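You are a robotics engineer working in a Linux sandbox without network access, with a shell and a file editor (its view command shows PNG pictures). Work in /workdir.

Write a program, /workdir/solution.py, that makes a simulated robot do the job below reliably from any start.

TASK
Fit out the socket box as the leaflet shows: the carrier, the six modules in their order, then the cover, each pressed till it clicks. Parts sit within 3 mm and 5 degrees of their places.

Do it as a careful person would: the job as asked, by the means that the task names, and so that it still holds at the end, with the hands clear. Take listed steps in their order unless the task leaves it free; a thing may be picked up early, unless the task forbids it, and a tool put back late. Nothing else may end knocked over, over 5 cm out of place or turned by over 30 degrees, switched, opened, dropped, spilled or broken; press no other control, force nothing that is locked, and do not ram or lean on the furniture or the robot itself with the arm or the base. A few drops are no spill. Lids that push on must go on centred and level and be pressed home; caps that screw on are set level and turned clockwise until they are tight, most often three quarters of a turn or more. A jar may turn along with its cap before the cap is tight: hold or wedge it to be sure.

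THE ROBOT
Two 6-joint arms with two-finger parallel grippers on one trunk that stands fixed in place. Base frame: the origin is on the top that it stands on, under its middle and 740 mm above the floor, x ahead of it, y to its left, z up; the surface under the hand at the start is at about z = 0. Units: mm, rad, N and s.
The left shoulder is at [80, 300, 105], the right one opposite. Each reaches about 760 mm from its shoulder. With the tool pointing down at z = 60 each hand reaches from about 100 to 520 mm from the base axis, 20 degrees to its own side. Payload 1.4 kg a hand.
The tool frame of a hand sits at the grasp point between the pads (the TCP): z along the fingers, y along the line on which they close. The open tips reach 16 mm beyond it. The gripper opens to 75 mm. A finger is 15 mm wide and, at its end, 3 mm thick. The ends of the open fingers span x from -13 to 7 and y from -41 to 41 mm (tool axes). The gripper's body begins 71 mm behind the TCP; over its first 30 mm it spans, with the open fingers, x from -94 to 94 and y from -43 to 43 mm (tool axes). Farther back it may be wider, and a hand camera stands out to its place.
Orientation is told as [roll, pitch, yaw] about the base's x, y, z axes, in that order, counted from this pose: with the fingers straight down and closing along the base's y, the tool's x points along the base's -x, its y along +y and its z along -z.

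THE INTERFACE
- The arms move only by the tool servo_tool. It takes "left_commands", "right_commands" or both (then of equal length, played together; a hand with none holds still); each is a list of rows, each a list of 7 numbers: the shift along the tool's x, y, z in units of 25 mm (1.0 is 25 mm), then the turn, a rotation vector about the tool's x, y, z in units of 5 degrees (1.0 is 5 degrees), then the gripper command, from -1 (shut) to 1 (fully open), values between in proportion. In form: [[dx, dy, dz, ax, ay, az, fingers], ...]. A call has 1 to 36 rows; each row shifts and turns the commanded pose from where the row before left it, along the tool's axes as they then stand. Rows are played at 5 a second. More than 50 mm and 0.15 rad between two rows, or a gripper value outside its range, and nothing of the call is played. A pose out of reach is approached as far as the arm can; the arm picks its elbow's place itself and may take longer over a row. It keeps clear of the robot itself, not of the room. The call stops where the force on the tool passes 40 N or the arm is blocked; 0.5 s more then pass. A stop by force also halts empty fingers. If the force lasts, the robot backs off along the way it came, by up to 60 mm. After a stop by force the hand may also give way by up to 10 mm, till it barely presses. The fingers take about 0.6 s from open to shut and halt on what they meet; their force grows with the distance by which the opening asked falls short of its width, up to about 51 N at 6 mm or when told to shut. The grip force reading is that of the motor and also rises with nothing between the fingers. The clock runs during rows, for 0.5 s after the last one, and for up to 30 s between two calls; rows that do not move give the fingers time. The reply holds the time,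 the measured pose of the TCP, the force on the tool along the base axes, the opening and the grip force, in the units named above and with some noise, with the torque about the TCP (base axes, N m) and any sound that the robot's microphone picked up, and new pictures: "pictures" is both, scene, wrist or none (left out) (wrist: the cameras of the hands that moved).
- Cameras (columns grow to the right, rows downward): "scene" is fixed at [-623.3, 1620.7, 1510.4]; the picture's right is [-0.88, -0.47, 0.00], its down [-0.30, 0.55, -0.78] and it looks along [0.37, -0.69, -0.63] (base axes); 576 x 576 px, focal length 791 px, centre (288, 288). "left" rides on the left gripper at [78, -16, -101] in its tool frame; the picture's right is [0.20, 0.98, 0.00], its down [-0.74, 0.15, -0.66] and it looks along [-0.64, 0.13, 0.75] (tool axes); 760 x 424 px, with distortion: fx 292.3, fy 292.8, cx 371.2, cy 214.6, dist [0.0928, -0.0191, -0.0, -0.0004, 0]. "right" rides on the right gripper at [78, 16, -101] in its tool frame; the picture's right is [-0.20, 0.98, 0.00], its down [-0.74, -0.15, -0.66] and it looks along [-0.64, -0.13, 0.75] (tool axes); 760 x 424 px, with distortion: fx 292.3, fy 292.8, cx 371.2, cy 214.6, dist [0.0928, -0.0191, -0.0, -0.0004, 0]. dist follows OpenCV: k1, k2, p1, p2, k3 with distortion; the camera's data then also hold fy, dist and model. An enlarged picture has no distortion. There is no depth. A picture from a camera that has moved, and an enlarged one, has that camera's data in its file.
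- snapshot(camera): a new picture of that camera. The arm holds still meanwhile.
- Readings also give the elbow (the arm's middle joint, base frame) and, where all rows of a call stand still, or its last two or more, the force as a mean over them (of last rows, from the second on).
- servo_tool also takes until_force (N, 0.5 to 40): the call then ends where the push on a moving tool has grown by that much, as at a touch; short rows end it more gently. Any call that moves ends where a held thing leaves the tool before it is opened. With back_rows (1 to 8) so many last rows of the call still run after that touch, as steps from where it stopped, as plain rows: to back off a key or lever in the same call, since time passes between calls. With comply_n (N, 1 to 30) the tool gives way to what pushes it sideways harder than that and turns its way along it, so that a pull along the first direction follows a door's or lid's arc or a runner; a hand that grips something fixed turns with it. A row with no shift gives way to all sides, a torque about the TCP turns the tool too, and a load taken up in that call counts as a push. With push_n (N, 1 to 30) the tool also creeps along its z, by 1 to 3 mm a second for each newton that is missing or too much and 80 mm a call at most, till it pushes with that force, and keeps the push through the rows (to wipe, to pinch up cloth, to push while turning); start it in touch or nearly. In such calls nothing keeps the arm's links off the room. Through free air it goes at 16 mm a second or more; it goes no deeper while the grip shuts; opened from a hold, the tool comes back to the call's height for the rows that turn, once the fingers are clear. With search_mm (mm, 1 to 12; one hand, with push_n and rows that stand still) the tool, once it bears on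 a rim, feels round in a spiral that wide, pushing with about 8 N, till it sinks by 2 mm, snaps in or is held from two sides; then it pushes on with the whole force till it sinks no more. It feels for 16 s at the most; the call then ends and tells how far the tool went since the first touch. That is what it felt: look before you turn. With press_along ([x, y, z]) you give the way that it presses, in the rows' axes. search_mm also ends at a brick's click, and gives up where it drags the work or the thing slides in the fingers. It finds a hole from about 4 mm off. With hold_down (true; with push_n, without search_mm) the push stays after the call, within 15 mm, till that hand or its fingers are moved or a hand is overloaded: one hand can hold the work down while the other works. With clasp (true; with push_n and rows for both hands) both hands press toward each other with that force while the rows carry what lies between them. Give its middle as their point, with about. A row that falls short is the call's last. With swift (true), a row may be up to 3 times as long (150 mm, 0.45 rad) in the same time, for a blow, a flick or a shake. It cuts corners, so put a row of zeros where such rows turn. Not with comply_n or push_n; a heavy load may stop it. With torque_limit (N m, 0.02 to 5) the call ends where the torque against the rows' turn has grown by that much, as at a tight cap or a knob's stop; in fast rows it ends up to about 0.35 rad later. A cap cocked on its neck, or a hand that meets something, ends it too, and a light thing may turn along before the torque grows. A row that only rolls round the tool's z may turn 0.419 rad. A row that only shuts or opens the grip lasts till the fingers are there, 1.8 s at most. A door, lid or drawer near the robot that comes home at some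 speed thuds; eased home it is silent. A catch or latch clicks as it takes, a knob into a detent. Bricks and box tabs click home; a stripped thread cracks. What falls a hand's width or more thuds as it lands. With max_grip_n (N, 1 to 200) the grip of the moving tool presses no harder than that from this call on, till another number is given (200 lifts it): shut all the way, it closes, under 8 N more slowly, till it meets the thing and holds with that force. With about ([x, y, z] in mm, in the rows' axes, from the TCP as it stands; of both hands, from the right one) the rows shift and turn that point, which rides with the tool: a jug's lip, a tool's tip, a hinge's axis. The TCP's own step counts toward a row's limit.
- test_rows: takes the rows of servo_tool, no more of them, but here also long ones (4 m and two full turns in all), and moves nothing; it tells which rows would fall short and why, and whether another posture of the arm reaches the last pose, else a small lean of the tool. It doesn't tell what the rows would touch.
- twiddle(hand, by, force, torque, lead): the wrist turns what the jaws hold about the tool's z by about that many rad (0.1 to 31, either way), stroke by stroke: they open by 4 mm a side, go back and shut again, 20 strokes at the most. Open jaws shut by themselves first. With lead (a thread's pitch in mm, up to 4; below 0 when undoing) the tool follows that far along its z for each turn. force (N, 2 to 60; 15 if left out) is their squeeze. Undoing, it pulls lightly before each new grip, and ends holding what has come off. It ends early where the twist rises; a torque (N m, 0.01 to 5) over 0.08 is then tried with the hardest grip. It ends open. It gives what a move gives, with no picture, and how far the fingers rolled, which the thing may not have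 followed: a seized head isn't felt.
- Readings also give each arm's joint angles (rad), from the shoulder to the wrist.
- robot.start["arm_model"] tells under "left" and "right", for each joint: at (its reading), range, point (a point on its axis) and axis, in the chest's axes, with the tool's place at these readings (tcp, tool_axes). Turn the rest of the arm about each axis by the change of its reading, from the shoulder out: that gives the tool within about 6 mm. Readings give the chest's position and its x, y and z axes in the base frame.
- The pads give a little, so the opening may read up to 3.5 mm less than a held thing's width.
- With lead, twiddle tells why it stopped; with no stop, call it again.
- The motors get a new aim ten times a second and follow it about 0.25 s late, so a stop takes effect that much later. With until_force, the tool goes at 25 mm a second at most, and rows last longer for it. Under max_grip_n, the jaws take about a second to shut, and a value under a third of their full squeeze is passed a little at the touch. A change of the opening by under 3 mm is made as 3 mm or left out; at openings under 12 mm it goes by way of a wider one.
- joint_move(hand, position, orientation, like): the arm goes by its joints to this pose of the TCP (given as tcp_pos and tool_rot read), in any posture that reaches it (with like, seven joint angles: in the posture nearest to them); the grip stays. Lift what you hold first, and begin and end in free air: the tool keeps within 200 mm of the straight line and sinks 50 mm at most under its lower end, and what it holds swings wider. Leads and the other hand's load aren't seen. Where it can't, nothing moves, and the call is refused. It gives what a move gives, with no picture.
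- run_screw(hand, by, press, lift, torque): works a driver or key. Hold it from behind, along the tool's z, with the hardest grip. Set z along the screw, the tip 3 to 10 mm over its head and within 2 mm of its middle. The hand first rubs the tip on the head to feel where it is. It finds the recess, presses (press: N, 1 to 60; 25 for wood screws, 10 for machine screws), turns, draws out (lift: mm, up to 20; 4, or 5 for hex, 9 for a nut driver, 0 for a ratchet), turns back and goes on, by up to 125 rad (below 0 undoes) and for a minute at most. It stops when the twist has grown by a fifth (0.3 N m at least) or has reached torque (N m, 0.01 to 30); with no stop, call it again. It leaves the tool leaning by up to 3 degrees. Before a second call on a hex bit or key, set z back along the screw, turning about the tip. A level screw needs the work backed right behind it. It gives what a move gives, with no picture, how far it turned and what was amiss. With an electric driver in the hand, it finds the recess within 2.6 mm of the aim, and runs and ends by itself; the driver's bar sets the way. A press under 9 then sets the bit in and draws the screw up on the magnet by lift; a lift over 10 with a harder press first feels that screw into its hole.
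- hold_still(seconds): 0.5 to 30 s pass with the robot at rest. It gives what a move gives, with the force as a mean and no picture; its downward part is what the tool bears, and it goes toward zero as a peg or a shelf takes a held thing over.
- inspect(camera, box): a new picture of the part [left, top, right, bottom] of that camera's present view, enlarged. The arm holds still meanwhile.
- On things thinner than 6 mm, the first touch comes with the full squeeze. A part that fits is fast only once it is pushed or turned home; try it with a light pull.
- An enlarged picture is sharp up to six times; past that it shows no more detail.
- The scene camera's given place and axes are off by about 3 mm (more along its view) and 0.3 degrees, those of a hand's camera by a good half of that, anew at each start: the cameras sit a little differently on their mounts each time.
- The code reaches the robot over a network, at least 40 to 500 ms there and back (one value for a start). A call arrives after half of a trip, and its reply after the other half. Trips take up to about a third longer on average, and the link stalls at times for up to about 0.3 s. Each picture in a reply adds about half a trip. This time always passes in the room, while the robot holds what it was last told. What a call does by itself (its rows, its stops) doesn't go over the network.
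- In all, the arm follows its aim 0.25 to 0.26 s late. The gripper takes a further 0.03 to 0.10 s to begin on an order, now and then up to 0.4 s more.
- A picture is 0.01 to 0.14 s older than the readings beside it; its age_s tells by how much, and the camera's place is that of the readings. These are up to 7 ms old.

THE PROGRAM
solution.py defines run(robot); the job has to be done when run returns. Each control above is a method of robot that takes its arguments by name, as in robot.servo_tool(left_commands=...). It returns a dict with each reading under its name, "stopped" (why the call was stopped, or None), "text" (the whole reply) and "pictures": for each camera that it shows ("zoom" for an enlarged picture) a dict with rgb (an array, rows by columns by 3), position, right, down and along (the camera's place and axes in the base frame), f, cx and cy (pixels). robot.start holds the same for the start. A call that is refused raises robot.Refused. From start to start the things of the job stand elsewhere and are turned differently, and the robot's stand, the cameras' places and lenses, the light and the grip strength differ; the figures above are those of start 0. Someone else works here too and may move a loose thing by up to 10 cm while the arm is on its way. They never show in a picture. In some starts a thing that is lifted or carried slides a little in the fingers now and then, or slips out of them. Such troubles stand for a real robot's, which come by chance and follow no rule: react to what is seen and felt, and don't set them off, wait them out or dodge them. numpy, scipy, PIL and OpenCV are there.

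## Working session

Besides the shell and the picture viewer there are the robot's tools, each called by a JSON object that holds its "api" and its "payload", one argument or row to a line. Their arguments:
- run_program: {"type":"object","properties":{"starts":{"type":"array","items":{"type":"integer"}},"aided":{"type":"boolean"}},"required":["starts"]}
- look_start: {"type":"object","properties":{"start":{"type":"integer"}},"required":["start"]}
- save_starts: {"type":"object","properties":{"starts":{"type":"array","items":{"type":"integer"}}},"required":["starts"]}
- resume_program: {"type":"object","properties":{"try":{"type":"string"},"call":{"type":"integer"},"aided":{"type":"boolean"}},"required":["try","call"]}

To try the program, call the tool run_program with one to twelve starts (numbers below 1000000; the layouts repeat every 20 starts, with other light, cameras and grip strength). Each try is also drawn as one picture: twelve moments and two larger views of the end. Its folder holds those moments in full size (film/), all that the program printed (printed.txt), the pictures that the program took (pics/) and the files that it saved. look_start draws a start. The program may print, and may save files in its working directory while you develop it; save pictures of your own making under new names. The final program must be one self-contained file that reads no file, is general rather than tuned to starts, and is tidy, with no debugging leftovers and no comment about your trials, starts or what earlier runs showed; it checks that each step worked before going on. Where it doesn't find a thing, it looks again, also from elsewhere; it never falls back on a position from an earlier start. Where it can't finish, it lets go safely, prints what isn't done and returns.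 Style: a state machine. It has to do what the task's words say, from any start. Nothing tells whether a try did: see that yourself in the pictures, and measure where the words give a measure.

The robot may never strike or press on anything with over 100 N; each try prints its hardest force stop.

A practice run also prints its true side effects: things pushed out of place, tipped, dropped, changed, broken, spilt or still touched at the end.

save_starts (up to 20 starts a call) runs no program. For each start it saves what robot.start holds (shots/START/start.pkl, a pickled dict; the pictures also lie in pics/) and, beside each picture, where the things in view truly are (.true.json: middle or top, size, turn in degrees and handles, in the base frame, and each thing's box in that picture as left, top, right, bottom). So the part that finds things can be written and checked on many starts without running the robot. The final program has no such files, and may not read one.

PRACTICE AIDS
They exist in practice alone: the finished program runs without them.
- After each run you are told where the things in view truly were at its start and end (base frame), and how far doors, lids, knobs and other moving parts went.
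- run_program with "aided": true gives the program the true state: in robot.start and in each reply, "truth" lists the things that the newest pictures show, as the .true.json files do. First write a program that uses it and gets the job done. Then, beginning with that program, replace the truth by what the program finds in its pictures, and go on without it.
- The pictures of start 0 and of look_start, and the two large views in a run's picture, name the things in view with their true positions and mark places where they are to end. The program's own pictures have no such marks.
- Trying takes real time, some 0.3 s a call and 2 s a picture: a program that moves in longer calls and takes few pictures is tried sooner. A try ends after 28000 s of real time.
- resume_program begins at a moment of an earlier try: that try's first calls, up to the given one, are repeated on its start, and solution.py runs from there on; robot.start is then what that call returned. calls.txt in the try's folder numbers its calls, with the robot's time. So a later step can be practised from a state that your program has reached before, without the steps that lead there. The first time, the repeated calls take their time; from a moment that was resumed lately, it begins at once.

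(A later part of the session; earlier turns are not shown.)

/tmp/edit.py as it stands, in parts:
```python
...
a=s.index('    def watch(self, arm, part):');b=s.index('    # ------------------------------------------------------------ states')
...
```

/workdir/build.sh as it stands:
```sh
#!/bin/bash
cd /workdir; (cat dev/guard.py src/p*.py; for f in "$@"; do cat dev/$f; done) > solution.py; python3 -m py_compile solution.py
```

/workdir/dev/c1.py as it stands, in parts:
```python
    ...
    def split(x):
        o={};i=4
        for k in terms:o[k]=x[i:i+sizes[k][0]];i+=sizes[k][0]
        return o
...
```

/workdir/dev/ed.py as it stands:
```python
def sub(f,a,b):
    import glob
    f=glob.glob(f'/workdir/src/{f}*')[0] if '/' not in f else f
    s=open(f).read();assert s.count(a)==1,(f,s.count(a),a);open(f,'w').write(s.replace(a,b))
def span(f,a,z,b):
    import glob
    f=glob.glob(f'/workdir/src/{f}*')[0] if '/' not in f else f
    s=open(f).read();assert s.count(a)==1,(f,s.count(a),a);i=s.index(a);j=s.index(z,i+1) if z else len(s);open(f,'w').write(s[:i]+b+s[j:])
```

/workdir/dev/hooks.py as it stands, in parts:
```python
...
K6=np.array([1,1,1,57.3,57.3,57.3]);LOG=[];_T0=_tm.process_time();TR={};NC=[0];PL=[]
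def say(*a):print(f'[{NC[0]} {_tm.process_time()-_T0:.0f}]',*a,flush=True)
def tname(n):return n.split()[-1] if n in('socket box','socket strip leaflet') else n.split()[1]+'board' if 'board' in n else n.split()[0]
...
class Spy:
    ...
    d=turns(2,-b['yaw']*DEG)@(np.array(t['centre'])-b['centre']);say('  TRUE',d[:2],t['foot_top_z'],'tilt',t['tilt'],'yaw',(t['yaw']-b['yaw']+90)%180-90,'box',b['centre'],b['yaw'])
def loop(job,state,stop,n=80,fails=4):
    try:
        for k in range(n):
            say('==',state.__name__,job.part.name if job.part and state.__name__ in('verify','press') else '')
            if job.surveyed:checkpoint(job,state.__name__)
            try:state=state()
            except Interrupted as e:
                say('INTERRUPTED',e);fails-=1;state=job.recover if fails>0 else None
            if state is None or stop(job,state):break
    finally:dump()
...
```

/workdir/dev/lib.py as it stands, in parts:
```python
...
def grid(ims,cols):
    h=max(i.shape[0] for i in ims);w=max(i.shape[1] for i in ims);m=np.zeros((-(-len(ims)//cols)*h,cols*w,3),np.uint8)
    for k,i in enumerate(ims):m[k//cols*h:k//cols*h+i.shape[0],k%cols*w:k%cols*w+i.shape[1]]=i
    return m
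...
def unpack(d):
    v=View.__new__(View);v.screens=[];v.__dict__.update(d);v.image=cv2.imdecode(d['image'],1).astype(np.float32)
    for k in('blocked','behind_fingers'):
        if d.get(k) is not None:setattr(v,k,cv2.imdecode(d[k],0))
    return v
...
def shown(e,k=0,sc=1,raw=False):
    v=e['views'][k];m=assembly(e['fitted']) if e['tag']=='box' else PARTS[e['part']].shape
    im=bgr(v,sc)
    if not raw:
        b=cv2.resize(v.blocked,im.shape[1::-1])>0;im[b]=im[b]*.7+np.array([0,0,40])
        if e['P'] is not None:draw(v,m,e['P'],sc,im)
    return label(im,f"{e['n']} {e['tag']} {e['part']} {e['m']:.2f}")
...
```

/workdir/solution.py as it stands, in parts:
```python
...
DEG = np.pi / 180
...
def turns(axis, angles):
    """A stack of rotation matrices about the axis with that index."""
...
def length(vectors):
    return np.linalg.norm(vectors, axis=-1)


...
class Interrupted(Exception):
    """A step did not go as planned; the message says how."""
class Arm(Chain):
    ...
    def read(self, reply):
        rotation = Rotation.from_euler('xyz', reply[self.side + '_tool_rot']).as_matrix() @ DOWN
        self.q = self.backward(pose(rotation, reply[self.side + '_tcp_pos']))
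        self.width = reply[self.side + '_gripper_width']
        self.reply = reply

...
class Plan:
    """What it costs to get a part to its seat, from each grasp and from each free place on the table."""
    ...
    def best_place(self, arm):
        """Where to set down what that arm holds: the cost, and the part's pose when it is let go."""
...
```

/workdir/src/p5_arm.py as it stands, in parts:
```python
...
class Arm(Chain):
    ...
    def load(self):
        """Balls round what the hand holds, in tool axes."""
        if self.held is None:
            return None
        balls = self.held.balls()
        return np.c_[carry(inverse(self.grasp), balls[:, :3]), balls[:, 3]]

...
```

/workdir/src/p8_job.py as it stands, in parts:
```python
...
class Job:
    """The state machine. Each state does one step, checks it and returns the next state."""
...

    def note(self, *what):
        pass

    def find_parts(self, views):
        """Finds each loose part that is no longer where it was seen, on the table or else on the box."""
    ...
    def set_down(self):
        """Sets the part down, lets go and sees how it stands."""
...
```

{"api": "run_program", "payload": {
  "starts": [2,0],
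  "aided": true
}}

```text
start 2: the program ran to its end; ended at 1113 s after 604 calls; force stops 0; side effects: none; picture: runs/018_start2/film.png
truly, at the start (base frame, mm): socket box middle [279.0, 11.0, 29.0], turned 176.0 degrees; carrier frame middle [225.0, 257.0, 16.0], turned 7.0 degrees; white power socket middle [387.0, -310.0, 28.0], turned 7.0 degrees; black rocker module middle [222.0, -180.0, 18.0], turned 165.0 degrees; yellow charger module middle [243.0, -358.0, 20.0], turned 164.0 degrees; green pilot light middle [316.0, -182.0, 20.0], turned -116.0 degrees; blue dimmer module middle [442.0, -196.0, 17.0], turned 0.0 degrees; red power socket middle [259.0, -279.0, 28.0], turned 61.0 degrees; cover frame middle [406.0, 422.0, 19.0], turned 54.0 degrees; socket module board middle [330.0, -270.0, 5.0], turned -90.0 degrees; socket cover board middle [325.0, 340.0, 5.0], turned -89.0 degrees; socket strip leaflet middle [570.0, 20.0, 133.0], turned -90.0 degrees
truly, at the end (base frame, mm): socket box middle [279.0, 11.0, 29.0], turned 176.0 degrees; carrier frame middle [279.0, 11.0, 59.0], turned 176.0 degrees; white power socket middle [349.0, 7.0, 61.0], turned 175.0 degrees; black rocker module middle [314.0, 9.0, 62.0], turned -4.0 degrees; yellow charger module middle [291.0, 11.0, 62.0], turned -4.0 degrees; green pilot light middle [267.0, 12.0, 62.0], turned -4.0 degrees; blue dimmer module middle [244.0, 14.0, 65.0], turned -3.0 degrees; red power socket middle [209.0, 16.0, 61.0], turned 176.0 degrees; cover frame middle [279.0, 11.0, 68.0], turned -4.0 degrees; socket strip leaflet middle [570.0, 20.0, 133.0], turned -90.0 degrees; socket module board middle [330.0, -270.0, 5.0], turned -90.0 degrees; socket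 cover board middle [325.0, 340.0, 5.0], turned -89.0 degrees
-0.4  0.1] inhand [ 1.2  2.3 24.2] [-0.4 57.3 -0.3]
[536 74] over [ 0.4  0.2 41.2  0.3  0.1  0.3] F [0.0, 0.5, -2.1] w 44.1
[537 74] box red 0.71 [-0.4 -0.3  0.7 -0.  -0.  -0.1] 
[538 75] hold red 0.49 [ 0.  0. -0. -0. -0. -0.] inhand [ 1.2  2.3 24.2] [-0.4 57.3 -0.3]
[544 75] over [-0.2  0.3 26.2  0.1  0.   0.1] F [-0.1, -0.9, -3.5] w 44.1
[545 75] box red 0.65 [-1.3  0.8 -0.1  0.  -0.  -0.2] 
[546 75] hold red 0.49 [-0. -0.  0. -0. -0.  0.] inhand [ 1.2  2.3 24.2] [-0.4 57.3 -0.3]
[553 75] over [ 0.2  0.  26.4  0.1  0.   0.2] F [0.5, 1.3, -3.2] w 44.1
[554 75] lowered False [-0.5  1.7  1.5  0.5  0.6 -0.1] F [0.4, 1.0, 7.0] w 44.1
[554 75] == press red socket
[555 75] pushed 8 False [ 0.4  2.  -0.2  0.6  0.3 -0.1] F [0.3, -1.6, 12.7] w 44.1
[556 75] TEXT None heard: snap
[556 75] pushed 14 True [ 1.5  1.9 -1.9  0.6  0.2 -0. ] F [1.0, -1.0, 19.4] w 44.1
[559 75] == verify red socket
[560 75] == choose 
[560 76] CHOICE cover left cost 6.7 lean 10 tool tilt 10 seat inf
[560 76] == pick 
[566 76] watch cover 0.63 [-0.   0.4  0.5  0.   0.   0.1] [0.9 1.1 2.6] tilt 0/0 yaw -1
[569 76] watch cover 0.58 [ 0.2  0.2 -0.6  0.4  0.2  0. ] [0.8 1.3 2. ] tilt 0/0 yaw -1
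[571 76] down [-0.5 -0.2 -0.5]
[572 76] grip 59.0 60.0
[574 77] hold cover 0.43 [ 0.4  0.6 -0.3  1.1 -0.   0.2] inhand [ 1.   0.3 14.2] [ 0.1 57.3 -1.1]
[574 77] == carry 
[574 77] == insert 
[576 77] box cover 0.69 [ 2.2 -1.   0.6  0.  -0.  -0.2] 
[578 77] box cover 0.62 [-0.   0.1  0.9 -0.   0.   0. ] 
[579 78] hold cover 0.55 [-0.3 -0.  -0.   0.  -0.1  0. ] inhand [ 0.7  0.3 14.3] [ -0.1 -57.3  -1.1]
[579 78] over [-0.3 -0.1 34.4 -0.1 -0.2 -0. ] F [-3.1, 6.4, -3.9] w 59.0
[580 78] box cover 0.63 [-0.  0.  0.  0. -0.  0.] 
[581 78] hold cover 0.55 [-0.  -0.  -0.  -0.1 -0.  -0. ] inhand [ 0.7  0.3 14.3] [ -0.1 -57.3  -1.2]
[592 78] over [-0.3 -0.4 12.5  0.   0.2  0. ] F [-2.0, 1.7, -0.5] w 59.0
[593 78] box cover 0.65 [-0.2 -1.   0.1 -0.  -0.   0.6] 
[594 79] hold cover 0.60 [ 0.7 -0.  -0.  -0.2  0.  -0. ] inhand [ 1.4  0.3 14.2] [ -0.1 -57.3  -1.3]
[597 79] over [ 0.  -0.5 11.5 -0.1 -0.  -0. ] F [-2.4, 2.0, -3.9] w 59.0
[598 79] lowered False [ 0.2  0.4  0.9 -0.1  0.2 -0.3] F [2.9, -4.6, 5.9] w 59.0
[598 79] == press cover
[599 79] pushed 8 False [-1.  -0.8 -0.7 -0.5  0.2 -0.1] F [1.3, -2.7, 11.9] w 59.0
[600 79] TEXT None heard: snap
[600 79] pushed 14 True [-1.1 -1.6 -2.3 -0.8  0.4 -0.2] F [1.7, -4.4, 20.1] w 59.0
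[603 79] == verify cover
[604 79] == choose 
[604 79] FITTED [1, 1, 1, 1, 1, 1, 1, 1]

start 0: the program ran to its end; ended at 1147 s after 558 calls; force stops 0; side effects: none; picture: runs/018_start0/film.png
truly, at the start (base frame, mm): socket box middle [244.0, 71.0, 29.0], turned -44.0 degrees; carrier frame middle [175.0, 425.0, 16.0], turned -20.0 degrees; white power socket middle [302.0, -226.0, 28.0], turned 18.0 degrees; black rocker module middle [367.0, -287.0, 20.0], turned -16.0 degrees; yellow charger module middle [267.0, -337.0, 20.0], turned -159.0 degrees; green pilot light middle [383.0, -189.0, 20.0], turned 91.0 degrees; blue dimmer module middle [173.0, -153.0, 17.0], turned -180.0 degrees; red power socket middle [173.0, -259.0, 25.0], turned -178.0 degrees; cover frame middle [324.0, 377.0, 19.0], turned -94.0 degrees; socket module board middle [286.0, -246.0, 5.0], turned -90.0 degrees; socket cover board middle [272.0, 381.0, 5.0], turned -94.0 degrees; socket strip leaflet middle [518.0, 85.0, 133.0], turned -91.0 degrees
truly, at the end (base frame, mm): socket box middle [244.0, 71.0, 29.0], turned -44.0 degrees; carrier frame middle [244.0, 71.0, 59.0], turned 136.0 degrees; white power socket middle [193.0, 120.0, 61.0], turned 136.0 degrees; black rocker module middle [218.0, 96.0, 63.0], turned 136.0 degrees; yellow charger module middle [235.0, 79.0, 61.0], turned 136.0 degrees; green pilot light middle [252.0, 63.0, 62.0], turned 137.0 degrees; blue dimmer module middle [269.0, 47.0, 64.0], turned 136.0 degrees; red power socket middle [295.0, 23.0, 61.0], turned 136.0 degrees; cover frame middle [244.0, 71.0, 68.0], turned 136.0 degrees; socket strip leaflet middle [518.0, 85.0, 133.0], turned -91.0 degrees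; socket module board middle [286.0, -246.0, 5.0], turned -90.0 degrees; socket cover board middle [272.0, 381.0, 5.0], turned -94.0 degrees
. ] F [0.0, 0.5, 4.2] w 44.2
[464 62] == press red socket
[465 62] pushed 8 False [-0.2 -0.9  0.6 -0.2  0.   0.1] F [1.0, 2.1, 9.9] w 44.2
[466 62] pushed 14 False [ 0.1 -1.3 -0.7 -0.3 -0.1  0.1] F [-0.4, -0.3, 15.6] w 44.2
[467 62] TEXT None heard: snap
[467 62] pushed 20 True [-0.6 -2.6 -3.1 -0.6 -0.1  0.2] F [0.9, -0.4, 22.8] w 44.2
[470 62] == verify red socket
[471 62] == choose 
[471 62] CHOICE cover left cost 0.7 lean 0 tool tilt 0 seat 0.2944673789692015
[471 62] == pick 
[476 62] watch cover 0.18 [-4.7 12.2  4.8 -4.8 -2.5  4.5] [56.6 -6.8  2.9] tilt 6/0 yaw -1
[476 62] INTERRUPTED the cover is not where it was
[476 62] == recover 
[477 62] == choose 
[477 62] == search 
[519 67] study cover 0.70  [ 0.4 -0.7 -1.5] tilt 0/0 yaw 0
[519 67] == choose 
[519 67] CHOICE cover left cost 0.7 lean 0 tool tilt 0 seat 0.2944673789692015
[519 67] == pick 
[522 68] watch cover 0.63 [ 0.8 -0.7  0.4 -0.1 -0.1  0. ] [ 1.1  0.1 -1.2] tilt 0/0 yaw 0
[525 68] watch cover 0.58 [-0.7 -0.4 -0.1 -0.1 -0.  -0.1] [ 1.5 -0.6 -1.3] tilt 0/0 yaw 0
[528 68] down [-0.2  0.1  1. ]
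[529 68] grip 59.2 60.0
[531 68] hold cover 0.45 [ 2.1 -0.4 -0.7  1.3  0.2  0. ] inhand [-1.4 -0.3 13. ] [ 0.1 57.3 -1. ]
[531 68] == carry 
[531 68] == insert 
[533 69] box cover 0.64 [-0.9 -0.7  1.5  0.   0.  -0.1] 
[535 69] box cover 0.62 [-0.  -0.3  0.9 -0.1  0.   0.1] 
[537 69] box cover 0.64 [ 0.3  2.4  0.7 -0.   0.   0.2] 
[538 70] hold cover 0.46 [-0.6  0.1  0.1  0.2 -0.2  0. ] inhand [-0.8 -0.2 13. ] [ 0.1 57.3 -1.2]
[538 70] over [-0.  -0.6 32.6  0.4  0.3 -0.3] F [3.4, -5.9, 1.9] w 59.2
[539 70] box cover 0.65 [ 0.   0.1 -0.1  0.  -0.   0. ] 
[540 70] hold cover 0.46 [-0.  0. -0.  0. -0. -0.] inhand [-0.7 -0.2 13. ] [ 0.1 57.3 -1.2]
[541 70] over [ 0.3 -0.3 11.7 -0.2  0.1  0.2] F [1.5, -2.7, 2.9] w 59.2
[542 71] box cover 0.62 [ 0.1 -0.3 -0.5  0.   0.  -0.1] 
[543 71] hold cover 0.48 [ 0.5  0.  -0.1  0.3  0.2  0. ] inhand [-1.2 -0.2 13. ] [ 0.1 57.3 -1.5]
[550 71] over [-0.3 -0.4 12.1 -0.1 -0.1 -0.1] F [0.1, -0.9, -3.5] w 59.2
[551 71] lowered False [ 1.  -0.2  1.2  0.  -0.5 -0.1] F [0.1, -0.2, 2.4] w 59.2
[551 71] == press cover
[552 71] pushed 8 False [ 1.   0.1 -0.1  0.  -0.3  0.1] F [-0.4, -1.4, 9.1] w 59.2
[553 71] pushed 14 False [ 0.3  0.2 -1.6  0.3 -0.   0. ] F [-1.5, -1.0, 14.2] w 59.2
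[554 71] TEXT None heard: snap
[554 71] pushed 20 True [ 0.9  0.2 -2.7  0.7 -0.   0. ] F [-0.6, -2.6, 20.4] w 59.2
[557 71] == verify cover
[558 71] == choose 
[558 71] FITTED [1, 1, 1, 1, 1, 1, 1, 1]
```

```bash
cd /workdir && cat >> src/p8_job.py <<'E'

    def finish(self):
        """Sets down what is still held, takes the hands away and tells what is left to do."""
        for arm in self.arms:
            for step in (self.put_away, self.park):
                try:
                    step(arm)
                except Interrupted as reason:
                    print(f'The {arm.side} arm could not clear away: {reason}.')
        left = [part.name for part in self.room.parts if not part.fitted]
        print('Not fitted: ' + ', '.join(left) + '.' if left else 'All parts are fitted.')

    def put_away(self, arm):
        if arm.held:
            self.arm, self.part = arm, arm.held
            self.place = Plan(self.room, arm.held).best_place(arm)[1]
            if self.place is None:
                raise Interrupted(f'there is no place for the {arm.held.name}')
            self.set_down()
E
cat > src/p9_run.py <<'E'


MOST_STEPS, MOST_SETBACKS = 300, 25


def run(robot):
    job, setbacks = Job(robot), 0
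    state = job.survey
    for _ in range(MOST_STEPS):
        try:
            state = state()
        except Interrupted as reason:
            print(f'Setback in {state.__name__}: {reason}.')
            setbacks += 1
            state = job.recover
        if state is None or setbacks > MOST_SETBACKS:
            break
    job.finish()
E
cat > /tmp/e.py <<'E'
exec(open('/workdir/dev/ed.py').read())
H='/workdir/dev/hooks.py'
sub(H,"*a,flush=True)","*a,file=_LF,flush=True)\n_LF=open('log.txt','w')")
sub(H,"say('INTERRUPTED',e);","say('INTERRUPTED',e);print(NC[0],state.__name__,str(e)[:90]);")
sub(H,"def loop(",'''def judge(job):
    for cam in('scene',):job.robot.snapshot(camera=cam)
    if 'box' not in TR:return
    b=TR['box'];out=[]
    for p in job.room.parts:
        t=TR[p.name.split()[0]];d=turns(2,-b['yaw']*DEG)@(np.array(t['centre'])-b['centre'])-p.seat[:3,3]
        dz=t['foot_top_z'][0]-(52 if p.name=='carrier' else 58 if p.frame else 42);yaw=(t['yaw']-b['yaw']+90)%180-90
        if length(d[:2])>2.2 or abs(dz)>1.1 or abs(yaw)>2 or t['tilt']>2:out.append(f'{p.name} {d[:2]} {dz} yaw {yaw} tilt {t["tilt"]}')
    print('JUDGE',out or 'ok',''.join(str(int(p.fitted)) for p in job.room.parts),'states',CNT)
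CNT={}
def loop(''')
sub(H,"            if job.surveyed:checkpoint","            if state.__name__ in('survey','search','set_down','insert','tap','pick'):CNT[state.__name__]=CNT.get(state.__name__,0)+1\n            if job.surveyed:checkpoint")
E
python3 /tmp/e.py
cat > dev/x3.py <<'E'
def run(robot):
    job=Job(Spy(robot));loop(job,job.survey,lambda job,state:False,150,8);job.finish();judge(job)
E
cat > final.sh <<'E'
#!/bin/bash
cd /workdir; cat src/p*.py | python3 -c "
import sys,re
s=sys.stdin.read()
s=s.replace('    def note(self, *what):\n        pass\n\n','')
sys.stdout.write(re.sub(r'(?m)^ *self\.note\(.*\n','',s))" > solution.py; python3 -m py_compile solution.py
E
chmod +x final.sh; ./build.sh hooks.py x3.py
```

```text
(no output)
```

{"api": "run_program", "payload": {
  "starts": [1,3,4,5,6,7],
  "aided": true
}}

```text
start 1: the program ran to its end; ended at 1403 s after 746 calls; force stops 0; side effects: none; picture: runs/019_start1/film.png
truly, at the start (base frame, mm): socket box middle [315.0, 24.0, 29.0], turned -130.0 degrees; carrier frame middle [238.0, 281.0, 16.0], turned 144.0 degrees; white power socket middle [400.0, -332.0, 28.0], turned 165.0 degrees; black rocker module middle [229.0, -170.0, 20.0], turned 163.0 degrees; yellow charger module middle [293.0, -194.0, 20.0], turned 120.0 degrees; green pilot light middle [380.0, -195.0, 29.0], turned -90.0 degrees; blue dimmer module middle [336.0, -291.0, 20.0], turned 12.0 degrees; red power socket middle [254.0, -275.0, 28.0], turned 135.0 degrees; cover frame middle [439.0, 385.0, 19.0], turned 54.0 degrees; socket cover board middle [333.0, 322.0, 5.0], turned -93.0 degrees; socket module board middle [330.0, -270.0, 5.0], turned -90.0 degrees; socket strip leaflet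 middle [574.0, 39.0, 133.0], turned -88.0 degrees
truly, at the end (base frame, mm): socket box middle [315.0, 24.0, 29.0], turned -130.0 degrees; carrier frame middle [315.0, 24.0, 59.0], turned -130.0 degrees; white power socket middle [360.0, 77.0, 61.0], turned -130.0 degrees; black rocker module middle [337.0, 51.0, 63.0], turned 49.0 degrees; yellow charger module middle [322.0, 33.0, 61.0], turned 50.0 degrees; green pilot light middle [307.0, 15.0, 63.0], turned 50.0 degrees; blue dimmer module middle [292.0, -3.0, 64.0], turned 50.0 degrees; red power socket middle [270.0, -30.0, 61.0], turned -130.0 degrees; cover frame middle [315.0, 24.0, 68.0], turned -130.0 degrees; socket cover board middle [333.0, 322.0, 5.0], turned -93.0 degrees; socket module board middle [330.0, -270.0, 5.0], turned -90.0 degrees
667 insert the box is not where it was
All parts are fitted.
JUDGE ok 11111111 states {'survey': 1, 'pick': 18, 'insert': 9, 'set_down': 10, 'search': 1}

start 3: the program ran to its end; ended at 926 s after 506 calls; force stops 0; side effects: none; picture: runs/019_start3/film.png
truly, at the start (base frame, mm): socket box middle [278.0, -32.0, 29.0], turned 2.0 degrees; carrier frame middle [267.0, 339.0, 16.0], turned 109.0 degrees; white power socket middle [383.0, -428.0, 26.0], turned 147.0 degrees; black rocker module middle [381.0, -213.0, 20.0], turned 38.0 degrees; yellow charger module middle [293.0, -399.0, 20.0], turned -20.0 degrees; green pilot light middle [431.0, -276.0, 17.0], turned 2.0 degrees; blue dimmer module middle [432.0, -343.0, 17.0], turned 2.0 degrees; red power socket middle [332.0, -317.0, 28.0], turned 106.0 degrees; cover frame middle [437.0, 319.0, 19.0], turned -140.0 degrees; socket cover board middle [341.0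, 296.0, 5.0], turned -90.0 degrees; socket module board middle [320.0, -309.0, 5.0], turned -88.0 degrees; socket strip leaflet middle [570.0, -30.0, 133.0], turned -90.0 degrees
truly, at the end (base frame, mm): socket box middle [278.0, -32.0, 29.0], turned 2.0 degrees; carrier frame middle [278.0, -32.0, 59.0], turned 2.0 degrees; white power socket middle [208.0, -34.0, 61.0], turned -178.0 degrees; black rocker module middle [243.0, -33.0, 62.0], turned -178.0 degrees; yellow charger module middle [267.0, -32.0, 61.0], turned -178.0 degrees; green pilot light middle [290.0, -31.0, 62.0], turned -178.0 degrees; blue dimmer module middle [314.0, -31.0, 64.0], turned -178.0 degrees; red power socket middle [348.0, -29.0, 61.0], turned 2.0 degrees; cover frame middle [278.0, -32.0, 68.0], turned -178.0 degrees; socket module board middle [320.0, -309.0, 5.0], turned -88.0 degrees; socket cover board middle [341.0, 296.0, 5.0], turned -90.0 degrees
288 insert the yellow charger did not go in
All parts are fitted.
JUDGE ok 11111111 states {'survey': 1, 'pick': 12, 'insert': 9, 'set_down': 4}

start 4: the program ran to its end; ended at 1885 s after 1097 calls; force stops 1, the hardest at 40 N; side effects: ss black on the floor; ss cover is still touched; picture: runs/019_start4/film.png
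truly, at the start (base frame, mm): socket box middle [315.0, 17.0, 29.0], turned 60.0 degrees; carrier frame middle [248.0, 306.0, 16.0], turned -112.0 degrees; white power socket middle [390.0, -208.0, 28.0], turned -18.0 degrees; black rocker module middle [219.0, -382.0, 16.0], turned -180.0 degrees; yellow charger module middle [280.0, -340.0, 28.0], turned -90.0 degrees; green pilot light middle [347.0, -289.0, 20.0], turned -87.0 degrees; red power socket middle [254.0, -286.0, 28.0], turned -18.0 degrees; cover frame middle [424.0, 391.0, 19.0], turned 75.0 degrees; socket cover board middle [332.0, 327.0, 5.0], turned -95.0 degrees; socket module board middle [330.0, -270.0, 5.0], turned -90.0 degrees; socket strip leaflet middle [576.0, 11.0, 133.0], turned -90.0 degrees
truly, at the end (base frame, mm): socket box middle [261.0, 23.0, 29.0], turned -25.0 degrees; carrier frame middle [261.0, 23.0, 59.0], turned 155.0 degrees; white power socket middle [198.0, 53.0, 62.0], turned -25.0 degrees; black rocker module middle [132.0, 461.0, 169.0], turned -101.0 degrees; yellow charger module middle [251.0, 28.0, 64.0], turned 155.0 degrees; green pilot light middle [272.0, 19.0, 62.0], turned 155.0 degrees; blue dimmer module middle [293.0, 8.0, 65.0], turned 155.0 degrees; red power socket middle [325.0, -6.0, 62.0], turned 155.0 degrees; cover frame middle [142.0, 476.0, 173.0], turned 68.0 degrees; socket cover board middle [332.0, 327.0, 5.0], turned -95.0 degrees; socket module board middle [330.0, -270.0, 5.0], turned -90.0 degrees
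221 pick stopped in row 9 (right hand): the held thing left the tool; the commanded pose is now the
476 insert the yellow charger did not go in
The press ended early: stopped in row 1 (right hand): the force on the tool passed its limit at 40 N (the readings are from after the stop); the commanded pose is now the measured one
748 insert the box is not where it was
815 insert the box is not where it was
882 insert the box is not where it was
954 insert the box is not where it was
1024 insert the box is not where it was
1093 insert the box is not where it was
The left arm could not clear away: the arm fell short.
Not fitted: cover.
JUDGE ['black rocker [-266.8  342.4] 97.0 yaw -76.0 tilt 30', 'yellow charger [0.6 0.3] 1.0 yaw 0.0 tilt 4', 'cover [-299.3  360.3] 80.0 yaw -87.0 tilt 14'] 11111110 states {'survey': 1, 'pick': 17, 'insert': 15, 'set_down': 7, 'search': 6, 'tap': 2}

start 5: the program ran to its end; ended at 1542 s after 732 calls; force stops 0; side effects: none; picture: runs/019_start5/film.png
truly, at the start (base frame, mm): socket box middle [267.0, 134.0, 29.0], turned -176.0 degrees; carrier frame middle [253.0, 432.0, 16.0], turned 52.0 degrees; white power socket middle [343.0, -325.0, 28.0], turned 104.0 degrees; black rocker module middle [284.0, -147.0, 20.0], turned -129.0 degrees; yellow charger module middle [428.0, -279.0, 16.0], turned 16.0 degrees; green pilot light middle [228.0, -116.0, 20.0], turned 164.0 degrees; blue dimmer module middle [351.0, -99.0, 17.0], turned 92.0 degrees; red power socket middle [262.0, -289.0, 28.0], turned 146.0 degrees; cover frame middle [438.0, 412.0, 19.0], turned -53.0 degrees; socket cover board middle [329.0, 386.0, 5.0], turned -92.0 degrees; socket module board middle [314.0, -221.0, 5.0], turned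 -88.0 degrees; socket strip leaflet middle [564.0, -20.0, 133.0], turned -90.0 degrees
truly, at the end (base frame, mm): socket box middle [267.0, 134.0, 29.0], turned -176.0 degrees; carrier frame middle [267.0, 134.0, 59.0], turned 4.0 degrees; white power socket middle [337.0, 139.0, 61.0], turned -176.0 degrees; black rocker module middle [302.0, 136.0, 62.0], turned 5.0 degrees; yellow charger module middle [279.0, 135.0, 61.0], turned 4.0 degrees; green pilot light middle [256.0, 133.0, 62.0], turned 5.0 degrees; blue dimmer module middle [233.0, 131.0, 65.0], turned 5.0 degrees; red power socket middle [198.0, 128.0, 61.0], turned -176.0 degrees; cover frame middle [267.0, 134.0, 68.0], turned 4.0 degrees; socket cover board middle [329.0, 386.0, 5.0], turned -92.0 degrees; socket module board middle [314.0, -221.0, 5.0], turned -88.0 degrees
562 insert the box is not where it was
619 insert the box is not where it was
All parts are fitted.
JUDGE ok 11111111 states {'survey': 1, 'pick': 18, 'insert': 10, 'set_down': 8, 'tap': 1, 'search': 2}

start 6: the program ran to its end; ended at 1063 s after 621 calls; force stops 0; side effects: none; picture: runs/019_start6/film.png
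truly, at the start (base frame, mm): socket box middle [286.0, 192.0, 29.0], turned -10.0 degrees; carrier frame middle [239.0, 449.0, 16.0], turned 3.0 degrees; white power socket middle [380.0, -140.0, 28.0], turned -90.0 degrees; black rocker module middle [423.0, -66.0, 20.0], turned 99.0 degrees; yellow charger module middle [294.0, -187.0, 18.0], turned -105.0 degrees; green pilot light middle [359.0, -11.0, 20.0], turned -70.0 degrees; blue dimmer module middle [368.0, 51.0, 15.0], turned 90.0 degrees; red power socket middle [311.0, -75.0, 28.0], turned -69.0 degrees; cover frame middle [250.0, 609.0, 19.0], turned 112.0 degrees; socket strip leaflet middle [574.0, 159.0, 133.0], turned -87.0 degrees; socket module board middle [330.0, -70.0, 5.0], turned -90.0 degrees; socket cover board middle [325.0, 543.0, 5.0], turned -85.0 degrees
truly, at the end (base frame, mm): socket box middle [305.0, 268.0, 29.0], turned -8.0 degrees; carrier frame middle [305.0, 268.0, 59.0], turned -8.0 degrees; white power socket middle [236.0, 278.0, 61.0], turned 172.0 degrees; black rocker module middle [270.0, 273.0, 62.0], turned 172.0 degrees; yellow charger module middle [293.0, 269.0, 61.0], turned 172.0 degrees; green pilot light middle [317.0, 266.0, 62.0], turned 173.0 degrees; blue dimmer module middle [340.0, 263.0, 64.0], turned 172.0 degrees; red power socket middle [374.0, 258.0, 61.0], turned 172.0 degrees; cover frame middle [305.0, 268.0, 68.0], turned -8.0 degrees; socket cover board middle [325.0, 543.0, 5.0], turned -85.0 degrees
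59 survey the box is not where it was
All parts are fitted.
JUDGE ok 11111111 states {'survey': 2, 'pick': 15, 'insert': 8, 'set_down': 7}

start 7: the program ran to its end; ended at 1385 s after 770 calls; force stops 0; side effects: none; picture: runs/019_start7/film.png
truly, at the start (base frame, mm): socket box middle [297.0, -65.0, 29.0], turned -16.0 degrees; carrier frame middle [267.0, 238.0, 16.0], turned -88.0 degrees; white power socket middle [435.0, -401.0, 25.0], turned 10.0 degrees; black rocker module middle [261.0, -260.0, 19.0], turned 76.0 degrees; yellow charger module middle [229.0, -453.0, 20.0], turned -58.0 degrees; green pilot light middle [396.0, -481.0, 20.0], turned -67.0 degrees; blue dimmer module middle [304.0, -472.0, 20.0], turned -88.0 degrees; red power socket middle [353.0, -381.0, 28.0], turned 119.0 degrees; cover frame middle [436.0, 257.0, 18.0], turned 148.0 degrees; socket cover board middle [319.0, 240.0, 5.0], turned -88.0 degrees; socket module board middle [322.0, -378.0, 5.0], turned -94.0 degrees; socket strip leaflet middle [569.0, -76.0, 133.0], turned -92.0 degrees
truly, at the end (base frame, mm): socket box middle [297.0, -65.0, 29.0], turned -16.0 degrees; carrier frame middle [297.0, -65.0, 59.0], turned 164.0 degrees; white power socket middle [230.0, -45.0, 61.0], turned -16.0 degrees; black rocker module middle [263.0, -55.0, 62.0], turned 164.0 degrees; yellow charger module middle [286.0, -62.0, 61.0], turned 165.0 degrees; green pilot light middle [308.0, -68.0, 62.0], turned 164.0 degrees; blue dimmer module middle [331.0, -75.0, 64.0], turned 164.0 degrees; red power socket middle [364.0, -85.0, 61.0], turned -16.0 degrees; cover frame middle [297.0, -65.0, 68.0], turned -16.0 degrees; socket module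 board middle [322.0, -378.0, 5.0], turned -94.0 degrees; socket cover board middle [319.0, 240.0, 5.0], turned -88.0 degrees
141 pick stopped in row 9 (left hand): the held thing left the tool; the commanded pose is now the 
349 pick the yellow charger is not where it was
599 pick stopped in row 7 (right hand): the held thing left the tool; the commanded pose is now the
All parts are fitted.
JUDGE ok 11111111 states {'survey': 1, 'pick': 19, 'search': 3, 'insert': 8, 'set_down': 6}
```

```bash
cd /workdir && awk -F'[][ ]' '$2>=200 && $2<=500' runs/019_start4/log.txt | grep -v -E 'pushed|== (carry|choose)' | cut -c1-150 | head -120
```

```text
[201 46] hold white 0.68 [-0.8  0.1 -0.6  0.2 -0.2 -0.4] inhand [ 1.7 -0.  25.5] [-57.3  -0.1   0.4]
[201 46] carry inf 5.548860881614295
[201 46] == set_down 
[203 46] hold white 0.68 [-0. -0. -0. -0. -0. -0.] inhand [ 1.7 -0.  25.5] [-57.3  -0.1   0.4]
[209 46] watch white 0.70 [ 1.1  0.8  1.2  0.5 -0.1  0.3] [-0.4 -1.4  0.9] tilt 1/0 yaw 0
[209 47] CHOICE white socket right cost 5.7 lean 0 tool tilt 1 seat inf
[209 47] == pick 
[212 47] watch white 0.59 [ 0.2  0.  -0.3 -0.4  0.2  0.3] [-0.6 -1.4  0.6] tilt 0/0 yaw 0
[215 47] watch white 0.58 [-0.3 -0.5 -0.4  0.1  0.2 -0.3] [-0.4 -0.8  0.2] tilt 0/0 yaw 0
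[219 47] down [0.8 0.2 1.1]
[220 47] grip 44.1 44.6
[221 47] TEXT stopped in row 9 (right hand): the held thing left the tool; the commanded pose is now the measured one stopped in row 9 (right hand): t
[221 47] INTERRUPTED stopped in row 9 (right hand): the held thing left the tool; the commanded pose is now the measured one
[221 47] == recover 
[222 47] == search 
[264 51] study white 0.58  [-0.1 -2.1  0.4] tilt 0/0 yaw -0
[264 51] CHOICE white socket right cost 0.5 lean 10 tool tilt 10 seat 0.2265368166956242
[264 51] == pick 
[267 51] watch white 0.63 [-0.3  0.7  0.2 -0.4 -0.   0.1] [-0.5 -1.5  0.5] tilt 1/0 yaw -0
[270 51] watch white 0.60 [ 0.3 -1.3 -0.9  0.1  0.  -0.3] [ 0.1 -2.7 -0.3] tilt 1/0 yaw -0
[274 51] down [-0.  -0.9 -0.3]
[275 51] grip 44.1 44.5
[277 51] hold white 0.57 [-0.1  0.4 -0.4  0.  -0.1  0.1] inhand [ 3.5  0.2 25.2] [-0.  57.3 -0.2]
[277 51] == insert 
[279 51] box white 0.62 [ 1.   1.7 -0.9  0.  -0.1  0. ] 
[280 52] hold white 0.46 [-0.5  0.  -3.5 -0.1  0.4 -0. ] inhand [ 4.5  0.2 28.5] [-0.  57.3 -0.1]
[280 52] over [-0.5  0.8 44.5 -0.1  0.2  0.3] F [-3.2, -5.9, -4.0] w 44.1
[281 52] box white 0.64 [-0.1  0.   0.2 -0.  -0.  -0. ] 
[282 52] hold white 0.45 [ 0.   0.  -0.1  0.   0.1  0. ] inhand [ 4.5  0.2 28.6] [ 0.  57.3 -0.1]
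[285 52] over [-0.1 -0.1 26.7  0.1  0.1  0.2] F [-1.6, -1.3, -3.4] w 44.1
[286 52] box white 0.62 [ 0.  -0.5  0.7 -0.   0.  -0.2] 
[287 52] hold white 0.47 [-0.1  0.1  0.   0.3  0.1  0.1] inhand [ 4.6  0.3 28.5] [ 0.1 57.3 -0.4]
[288 52] over [-0.3 -0.2 26.5  0.2  0.2  0.4] F [-0.7, -3.1, -2.5] w 44.1
[289 52] lowered False [-1.1  0.3  1.6 -0.   0.3  0.2] F [2.2, 0.5, 2.5] w 44.1
[289 52] == press white socket
[291 52] TEXT None heard: snap
[294 52] == verify white socket
[295 54] CHOICE black rocker right cost 9.1 lean 60 tool tilt 34 seat inf
[295 54] == pick 
[298 54] watch black 0.74 [-0.5  0.2  0.6  0.1 -0.2  0.4] [-1.8 -1.6  2.4] tilt 92/94 yaw -8
[301 54] watch black 0.74 [ 0.3 -0.1 -1.2 -0.4  0.4  0.1] [-1.5 -0.5  2.2] tilt 92/94 yaw -6
[304 54] down [ 0.1 -0.6  0.1]
[305 54] grip 43.7 44.5
[307 54] hold black 0.75 [-0.7  0.5 -1.7  0.9  2.   0.1] inhand [12.6  0.4 19.7] [ 0.5 57.3 -1. ]
[307 54] carry inf 6.8433294786675125
[307 54] == set_down 
[309 54] hold black 0.77 [ 0.5 -0.2  0.2 -0.2 -3.9 -0.5] inhand [12.2  0.2 20. ] [-0.  57.3 -0.8]
[315 54] watch black 0.73 [-3.  -0.4  0.2 -1.  -4.  -0.7] [-0.8 -3.1 -0.6] tilt 1/0 yaw 0
[315 54] CHOICE black rocker right cost 0.5 lean 10 tool tilt 9 seat 0.24971041587261522
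[315 54] == pick 
[318 54] watch black 0.78 [ 0.7  1.1 -0.7  0.3  1.9  0.1] [-0.7 -1.8 -1.4] tilt 3/0 yaw 0
[321 55] watch black 0.78 [-0.1 -0.6 -0.2  0.1  0.1 -0. ] [-0.5 -2.3 -1.6] tilt 3/0 yaw 0
[324 55] down [-0.3  0.6 -2. ]
[325 55] grip 43.7 44.5
[327 55] hold black 0.75 [ 0.4 -0.7 -0.4 -0.1 -2.2 -0.5] inhand [ 3.6  0.  27.9] [-0.5 57.3 -0.1]
[327 55] == insert 
[329 55] box black 0.64 [-1.   0.2 -0.6 -0.   0.1  0. ] 
[330 55] hold black 0.80 [ 0.1 -0.  -0.   0.4  0.9 -0.1] inhand [ 3.5  0.  27.9] [-0.5 57.3 -0.5]
[331 55] over [ 0.1 -0.4 40.6  0.3  0.3 -0. ] F [4.5, 7.3, 2.2] w 43.7
[332 55] box black 0.61 [-0.3 -2.   1.9 -0.  -0.  -0.2] 
[333 56] hold black 0.77 [ 0.1 -0.  -0.2 -0.1 -0.3  0. ] inhand [ 3.5 -0.  28.1] [-0.5 57.3 -0.3]
[337 56] over [-0.7  0.3 27.5  0.1  0.3  0. ] F [0.4, 2.5, -2.3] w 43.7
[338 56] box black 0.61 [-0.  -1.1  0.1  0.  -0.  -0.2] 
[339 56] hold black 0.77 [-0.8  0.1  0.3  0.4  2.3  0.5] inhand [ 4.2  0.1 27.7] [ 0.  57.3 -0.7]
[343 56] over [-0.2 -0.1 28.2  0.2 -0.3 -0.3] F [2.1, 2.6, -1.6] w 43.7
[344 56] lowered False [-0.9  2.1 12.3  0.1 -0.5  0.2] F [3.3, 2.3, 11.9] w 43.7
[344 56] == press black rocker
[352 56] == verify black rocker
[353 56] box black 0.63 [ 0.4  2.9 -1.2 -0.   0.1  0.4] 
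[354 56] watch black 0.53 [-1.  -0.8 -0.2 -0.3 -1.2 -0. ] [  2.1  -2.4 -16.6] tilt 1/7 yaw 0
[354 56] verify [-1.  -3.8  1.  -0.2 -1.3 -0.4]
[355 57] CHOICE black rocker right cost 1.1 lean 10 tool tilt 11 seat 0.2507220846136935
[355 57] == pick 
[358 57] watch black 0.55 [-2.2  0.3  1.6  0.6  1.   0.2] [  0.6  -4.2 -15. ] tilt 0/7 yaw 1
[361 57] watch black 0.62 [-0.4  0.5 -0.1  0.4  1.2  0.3] [ -0.   -4.3 -15.1] tilt 1/7 yaw 1
[364 57] down [-0.7 -0.5 -0.3]
[365 57] grip 44.5 44.5
[367 57] hold black 0.54 [ 0.3  0.   0.6  0.1 -3.3  0.4] inhand [ 4.1  0.5 25.3] [ 0.5 57.3 -0.1]
[367 57] == insert 
[369 57] box black 0.54 [-0.4  0.  -0.5  0.   0.  -0.1] 
[370 57] hold black 0.56 [-0.8 -0.4  0.8 -0.8  0.6 -0.2] inhand [ 4.8  0.1 24.4] [ 0.3 57.3  0.7]
[371 57] over [-0.2 -0.3 41.2  0.1  0.3 -0.1] F [3.4, 6.7, 3.4] w 44.5
[372 58] box black 0.55 [ 0.  -1.6  1.7  0.   0.  -0.1] 
[373 58] hold black 0.52 [ 0.7  0.6  0.9  1.5 -7.7  0.3] inhand [ 4.   0.7 23.6] [ 0.6 57.3 -0.9]
[380 58] over [ 0.2 -0.1 27.  -0.1 -0.   0.1] F [-1.2, -3.4, -4.0] w 44.5
[381 58] box black 0.58 [ 0.4  1.6 -0.4 -0.  -0.1  0.1] 
[382 58] hold black 0.51 [-0.1  2.2 -0.7  2.3 14.1 -1.2] inhand [ 4.1  2.9 24.2] [-0.1 57.2 -3.1]
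[385 58] over [ 0.5 -0.5 27.4  0.  -0.   0.2] F [0.4, -0.6, -2.5] w 44.5
[386 58] lowered False [-4.1  0.7  2.8  0.1  0.7 -0.1] F [2.4, 1.4, 5.1] w 44.5
[386 58] == press black rocker
[394 58] == verify black rocker
[395 59] box black 0.62 [-0.1  0.2 -0.3 -0.   0.   0.1] 
[396 59] watch black 0.61 [-1.9 -0.5  1.3 -0.6 -1.4 -0.4] [ -0.9  -0.2 -15.5] tilt 2/6 yaw -1
[396 59] verify [-1.3 -0.9  1.6 -0.6 -1.4 -0.5]
[396 59] == tap 
[420 59] == verify black rocker
[421 59] box black 0.62 [-0.   0.2 -0.7 -0.   0.   0.1] 
[422 59] watch black 0.61 [-0.8  1.  -0.5 -0.   1.  -0.2] [  1.8  -4.3 -14. ] tilt 1/18 yaw -1
[422 59] verify [-2.3 -0.1  1.7 -0.6 -0.5 -0.8]
[422 59] == tap 
[438 59] == verify black rocker
[439 60] box black 0.62 [ 0.  -0.4  0.1  0.  -0.  -0. ] 
[440 60] watch black 0.58 [ 1.1 -0.4 -1.  -0.3 -0.1 -0.1] [  1.7  -3.5 -12. ] tilt 1/31 yaw -1
[440 60] verify [-1.1 -0.2  0.6 -0.9 -0.6 -0.9]
[441 60] CHOICE yellow charger right cost 0.7 lean 10 tool tilt 9 seat 0.32058218720360276
[441 60] == pick 
[443 60] watch yellow 0.73 [-0.2  0.7 -0.5 -0.1 -0.3 -0.3] [-1.6 -2.   0.3] tilt 1/0 yaw -0
[446 60] watch yellow 0.69 [ 0.7 -0.8  0.2  0.2  1.7  0.4] [-0.8 -1.4  0.5] tilt 2/0 yaw 0
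[451 60] down [0.6 0.4 0.8]
[452 60] grip 44.1 44.5
[454 61] hold yellow 0.79 [-0.1  1.  -1.6  0.4 -1.7  0. ] inhand [ 3.4  0.  26.7] [-0.1 57.3 -0.3]
[454 61] == insert 
[456 61] box yellow 0.58 [ 0.4 -0.1 -0.5  0.   0.  -0. ] 
[457 61] hold yellow 0.72 [-1.   0.2  0.5  0.5  3.   1. ] inhand [ 4.3  0.3 26. ] [ 0.9 57.3 -0.8]
[459 61] over [-0.8 -0.5 41.3  0.   0.3 -0.1] F [5.1, 6.2, 2.3] w 44.1
[460 61] box yellow 0.55 [ 0.1 -0.1  0.6 -0.  -0.1 -0.2] 
[461 62] hold yellow 0.70 [ 0.5 -0.  -0.1  0.2 -1.1 -0.5] inhand [ 3.8  0.2 26.3] [ 0.4 57.3 -1. ]
[464 62] over [ 0.1 -0.  26.9  0.2 -0.2  0.3] F [1.5, 0.4, 1.9] w 44.1
[465 62] box yellow 0.59 [ 0.5  0.5 -0.8  0.   0.   0.2] 
[466 62] hold yellow 0.74 [-1.   0.4  0.7 -0.1  1.1  0.2] inhand [ 4.7  0.6 25.4] [ 0.6 57.3 -0.9]
```

```bash
cd /workdir && cat > dev/show.py <<'E'
exec(open('/workdir/dev/lib.py').read())
run=sys.argv[1];ns=[int(a) for a in sys.argv[2].split(',')];mode=sys.argv[3] if len(sys.argv)>3 else 'o'
L=[e for e in pickle.load(open(f'/workdir/runs/{run}/log.pkl','rb')) if e.get('n') in ns]
ims=[]
for e in L:
    e['views']=[unpack(v) for v in e['views']]
    for k in range(len(e['views'])):
        for m in mode:ims.append(cv2.convertScaleAbs(shown(e,k,0.8,m=='r'),None,1.35))
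cv2.imwrite('/workdir/pics/a.png',grid(ims,2 if len(ims)<5 or mode=='ro' else 3))
E
python3 dev/show.py 019_start4 338,339,353,354,367,396
```

```text
(no output)
```

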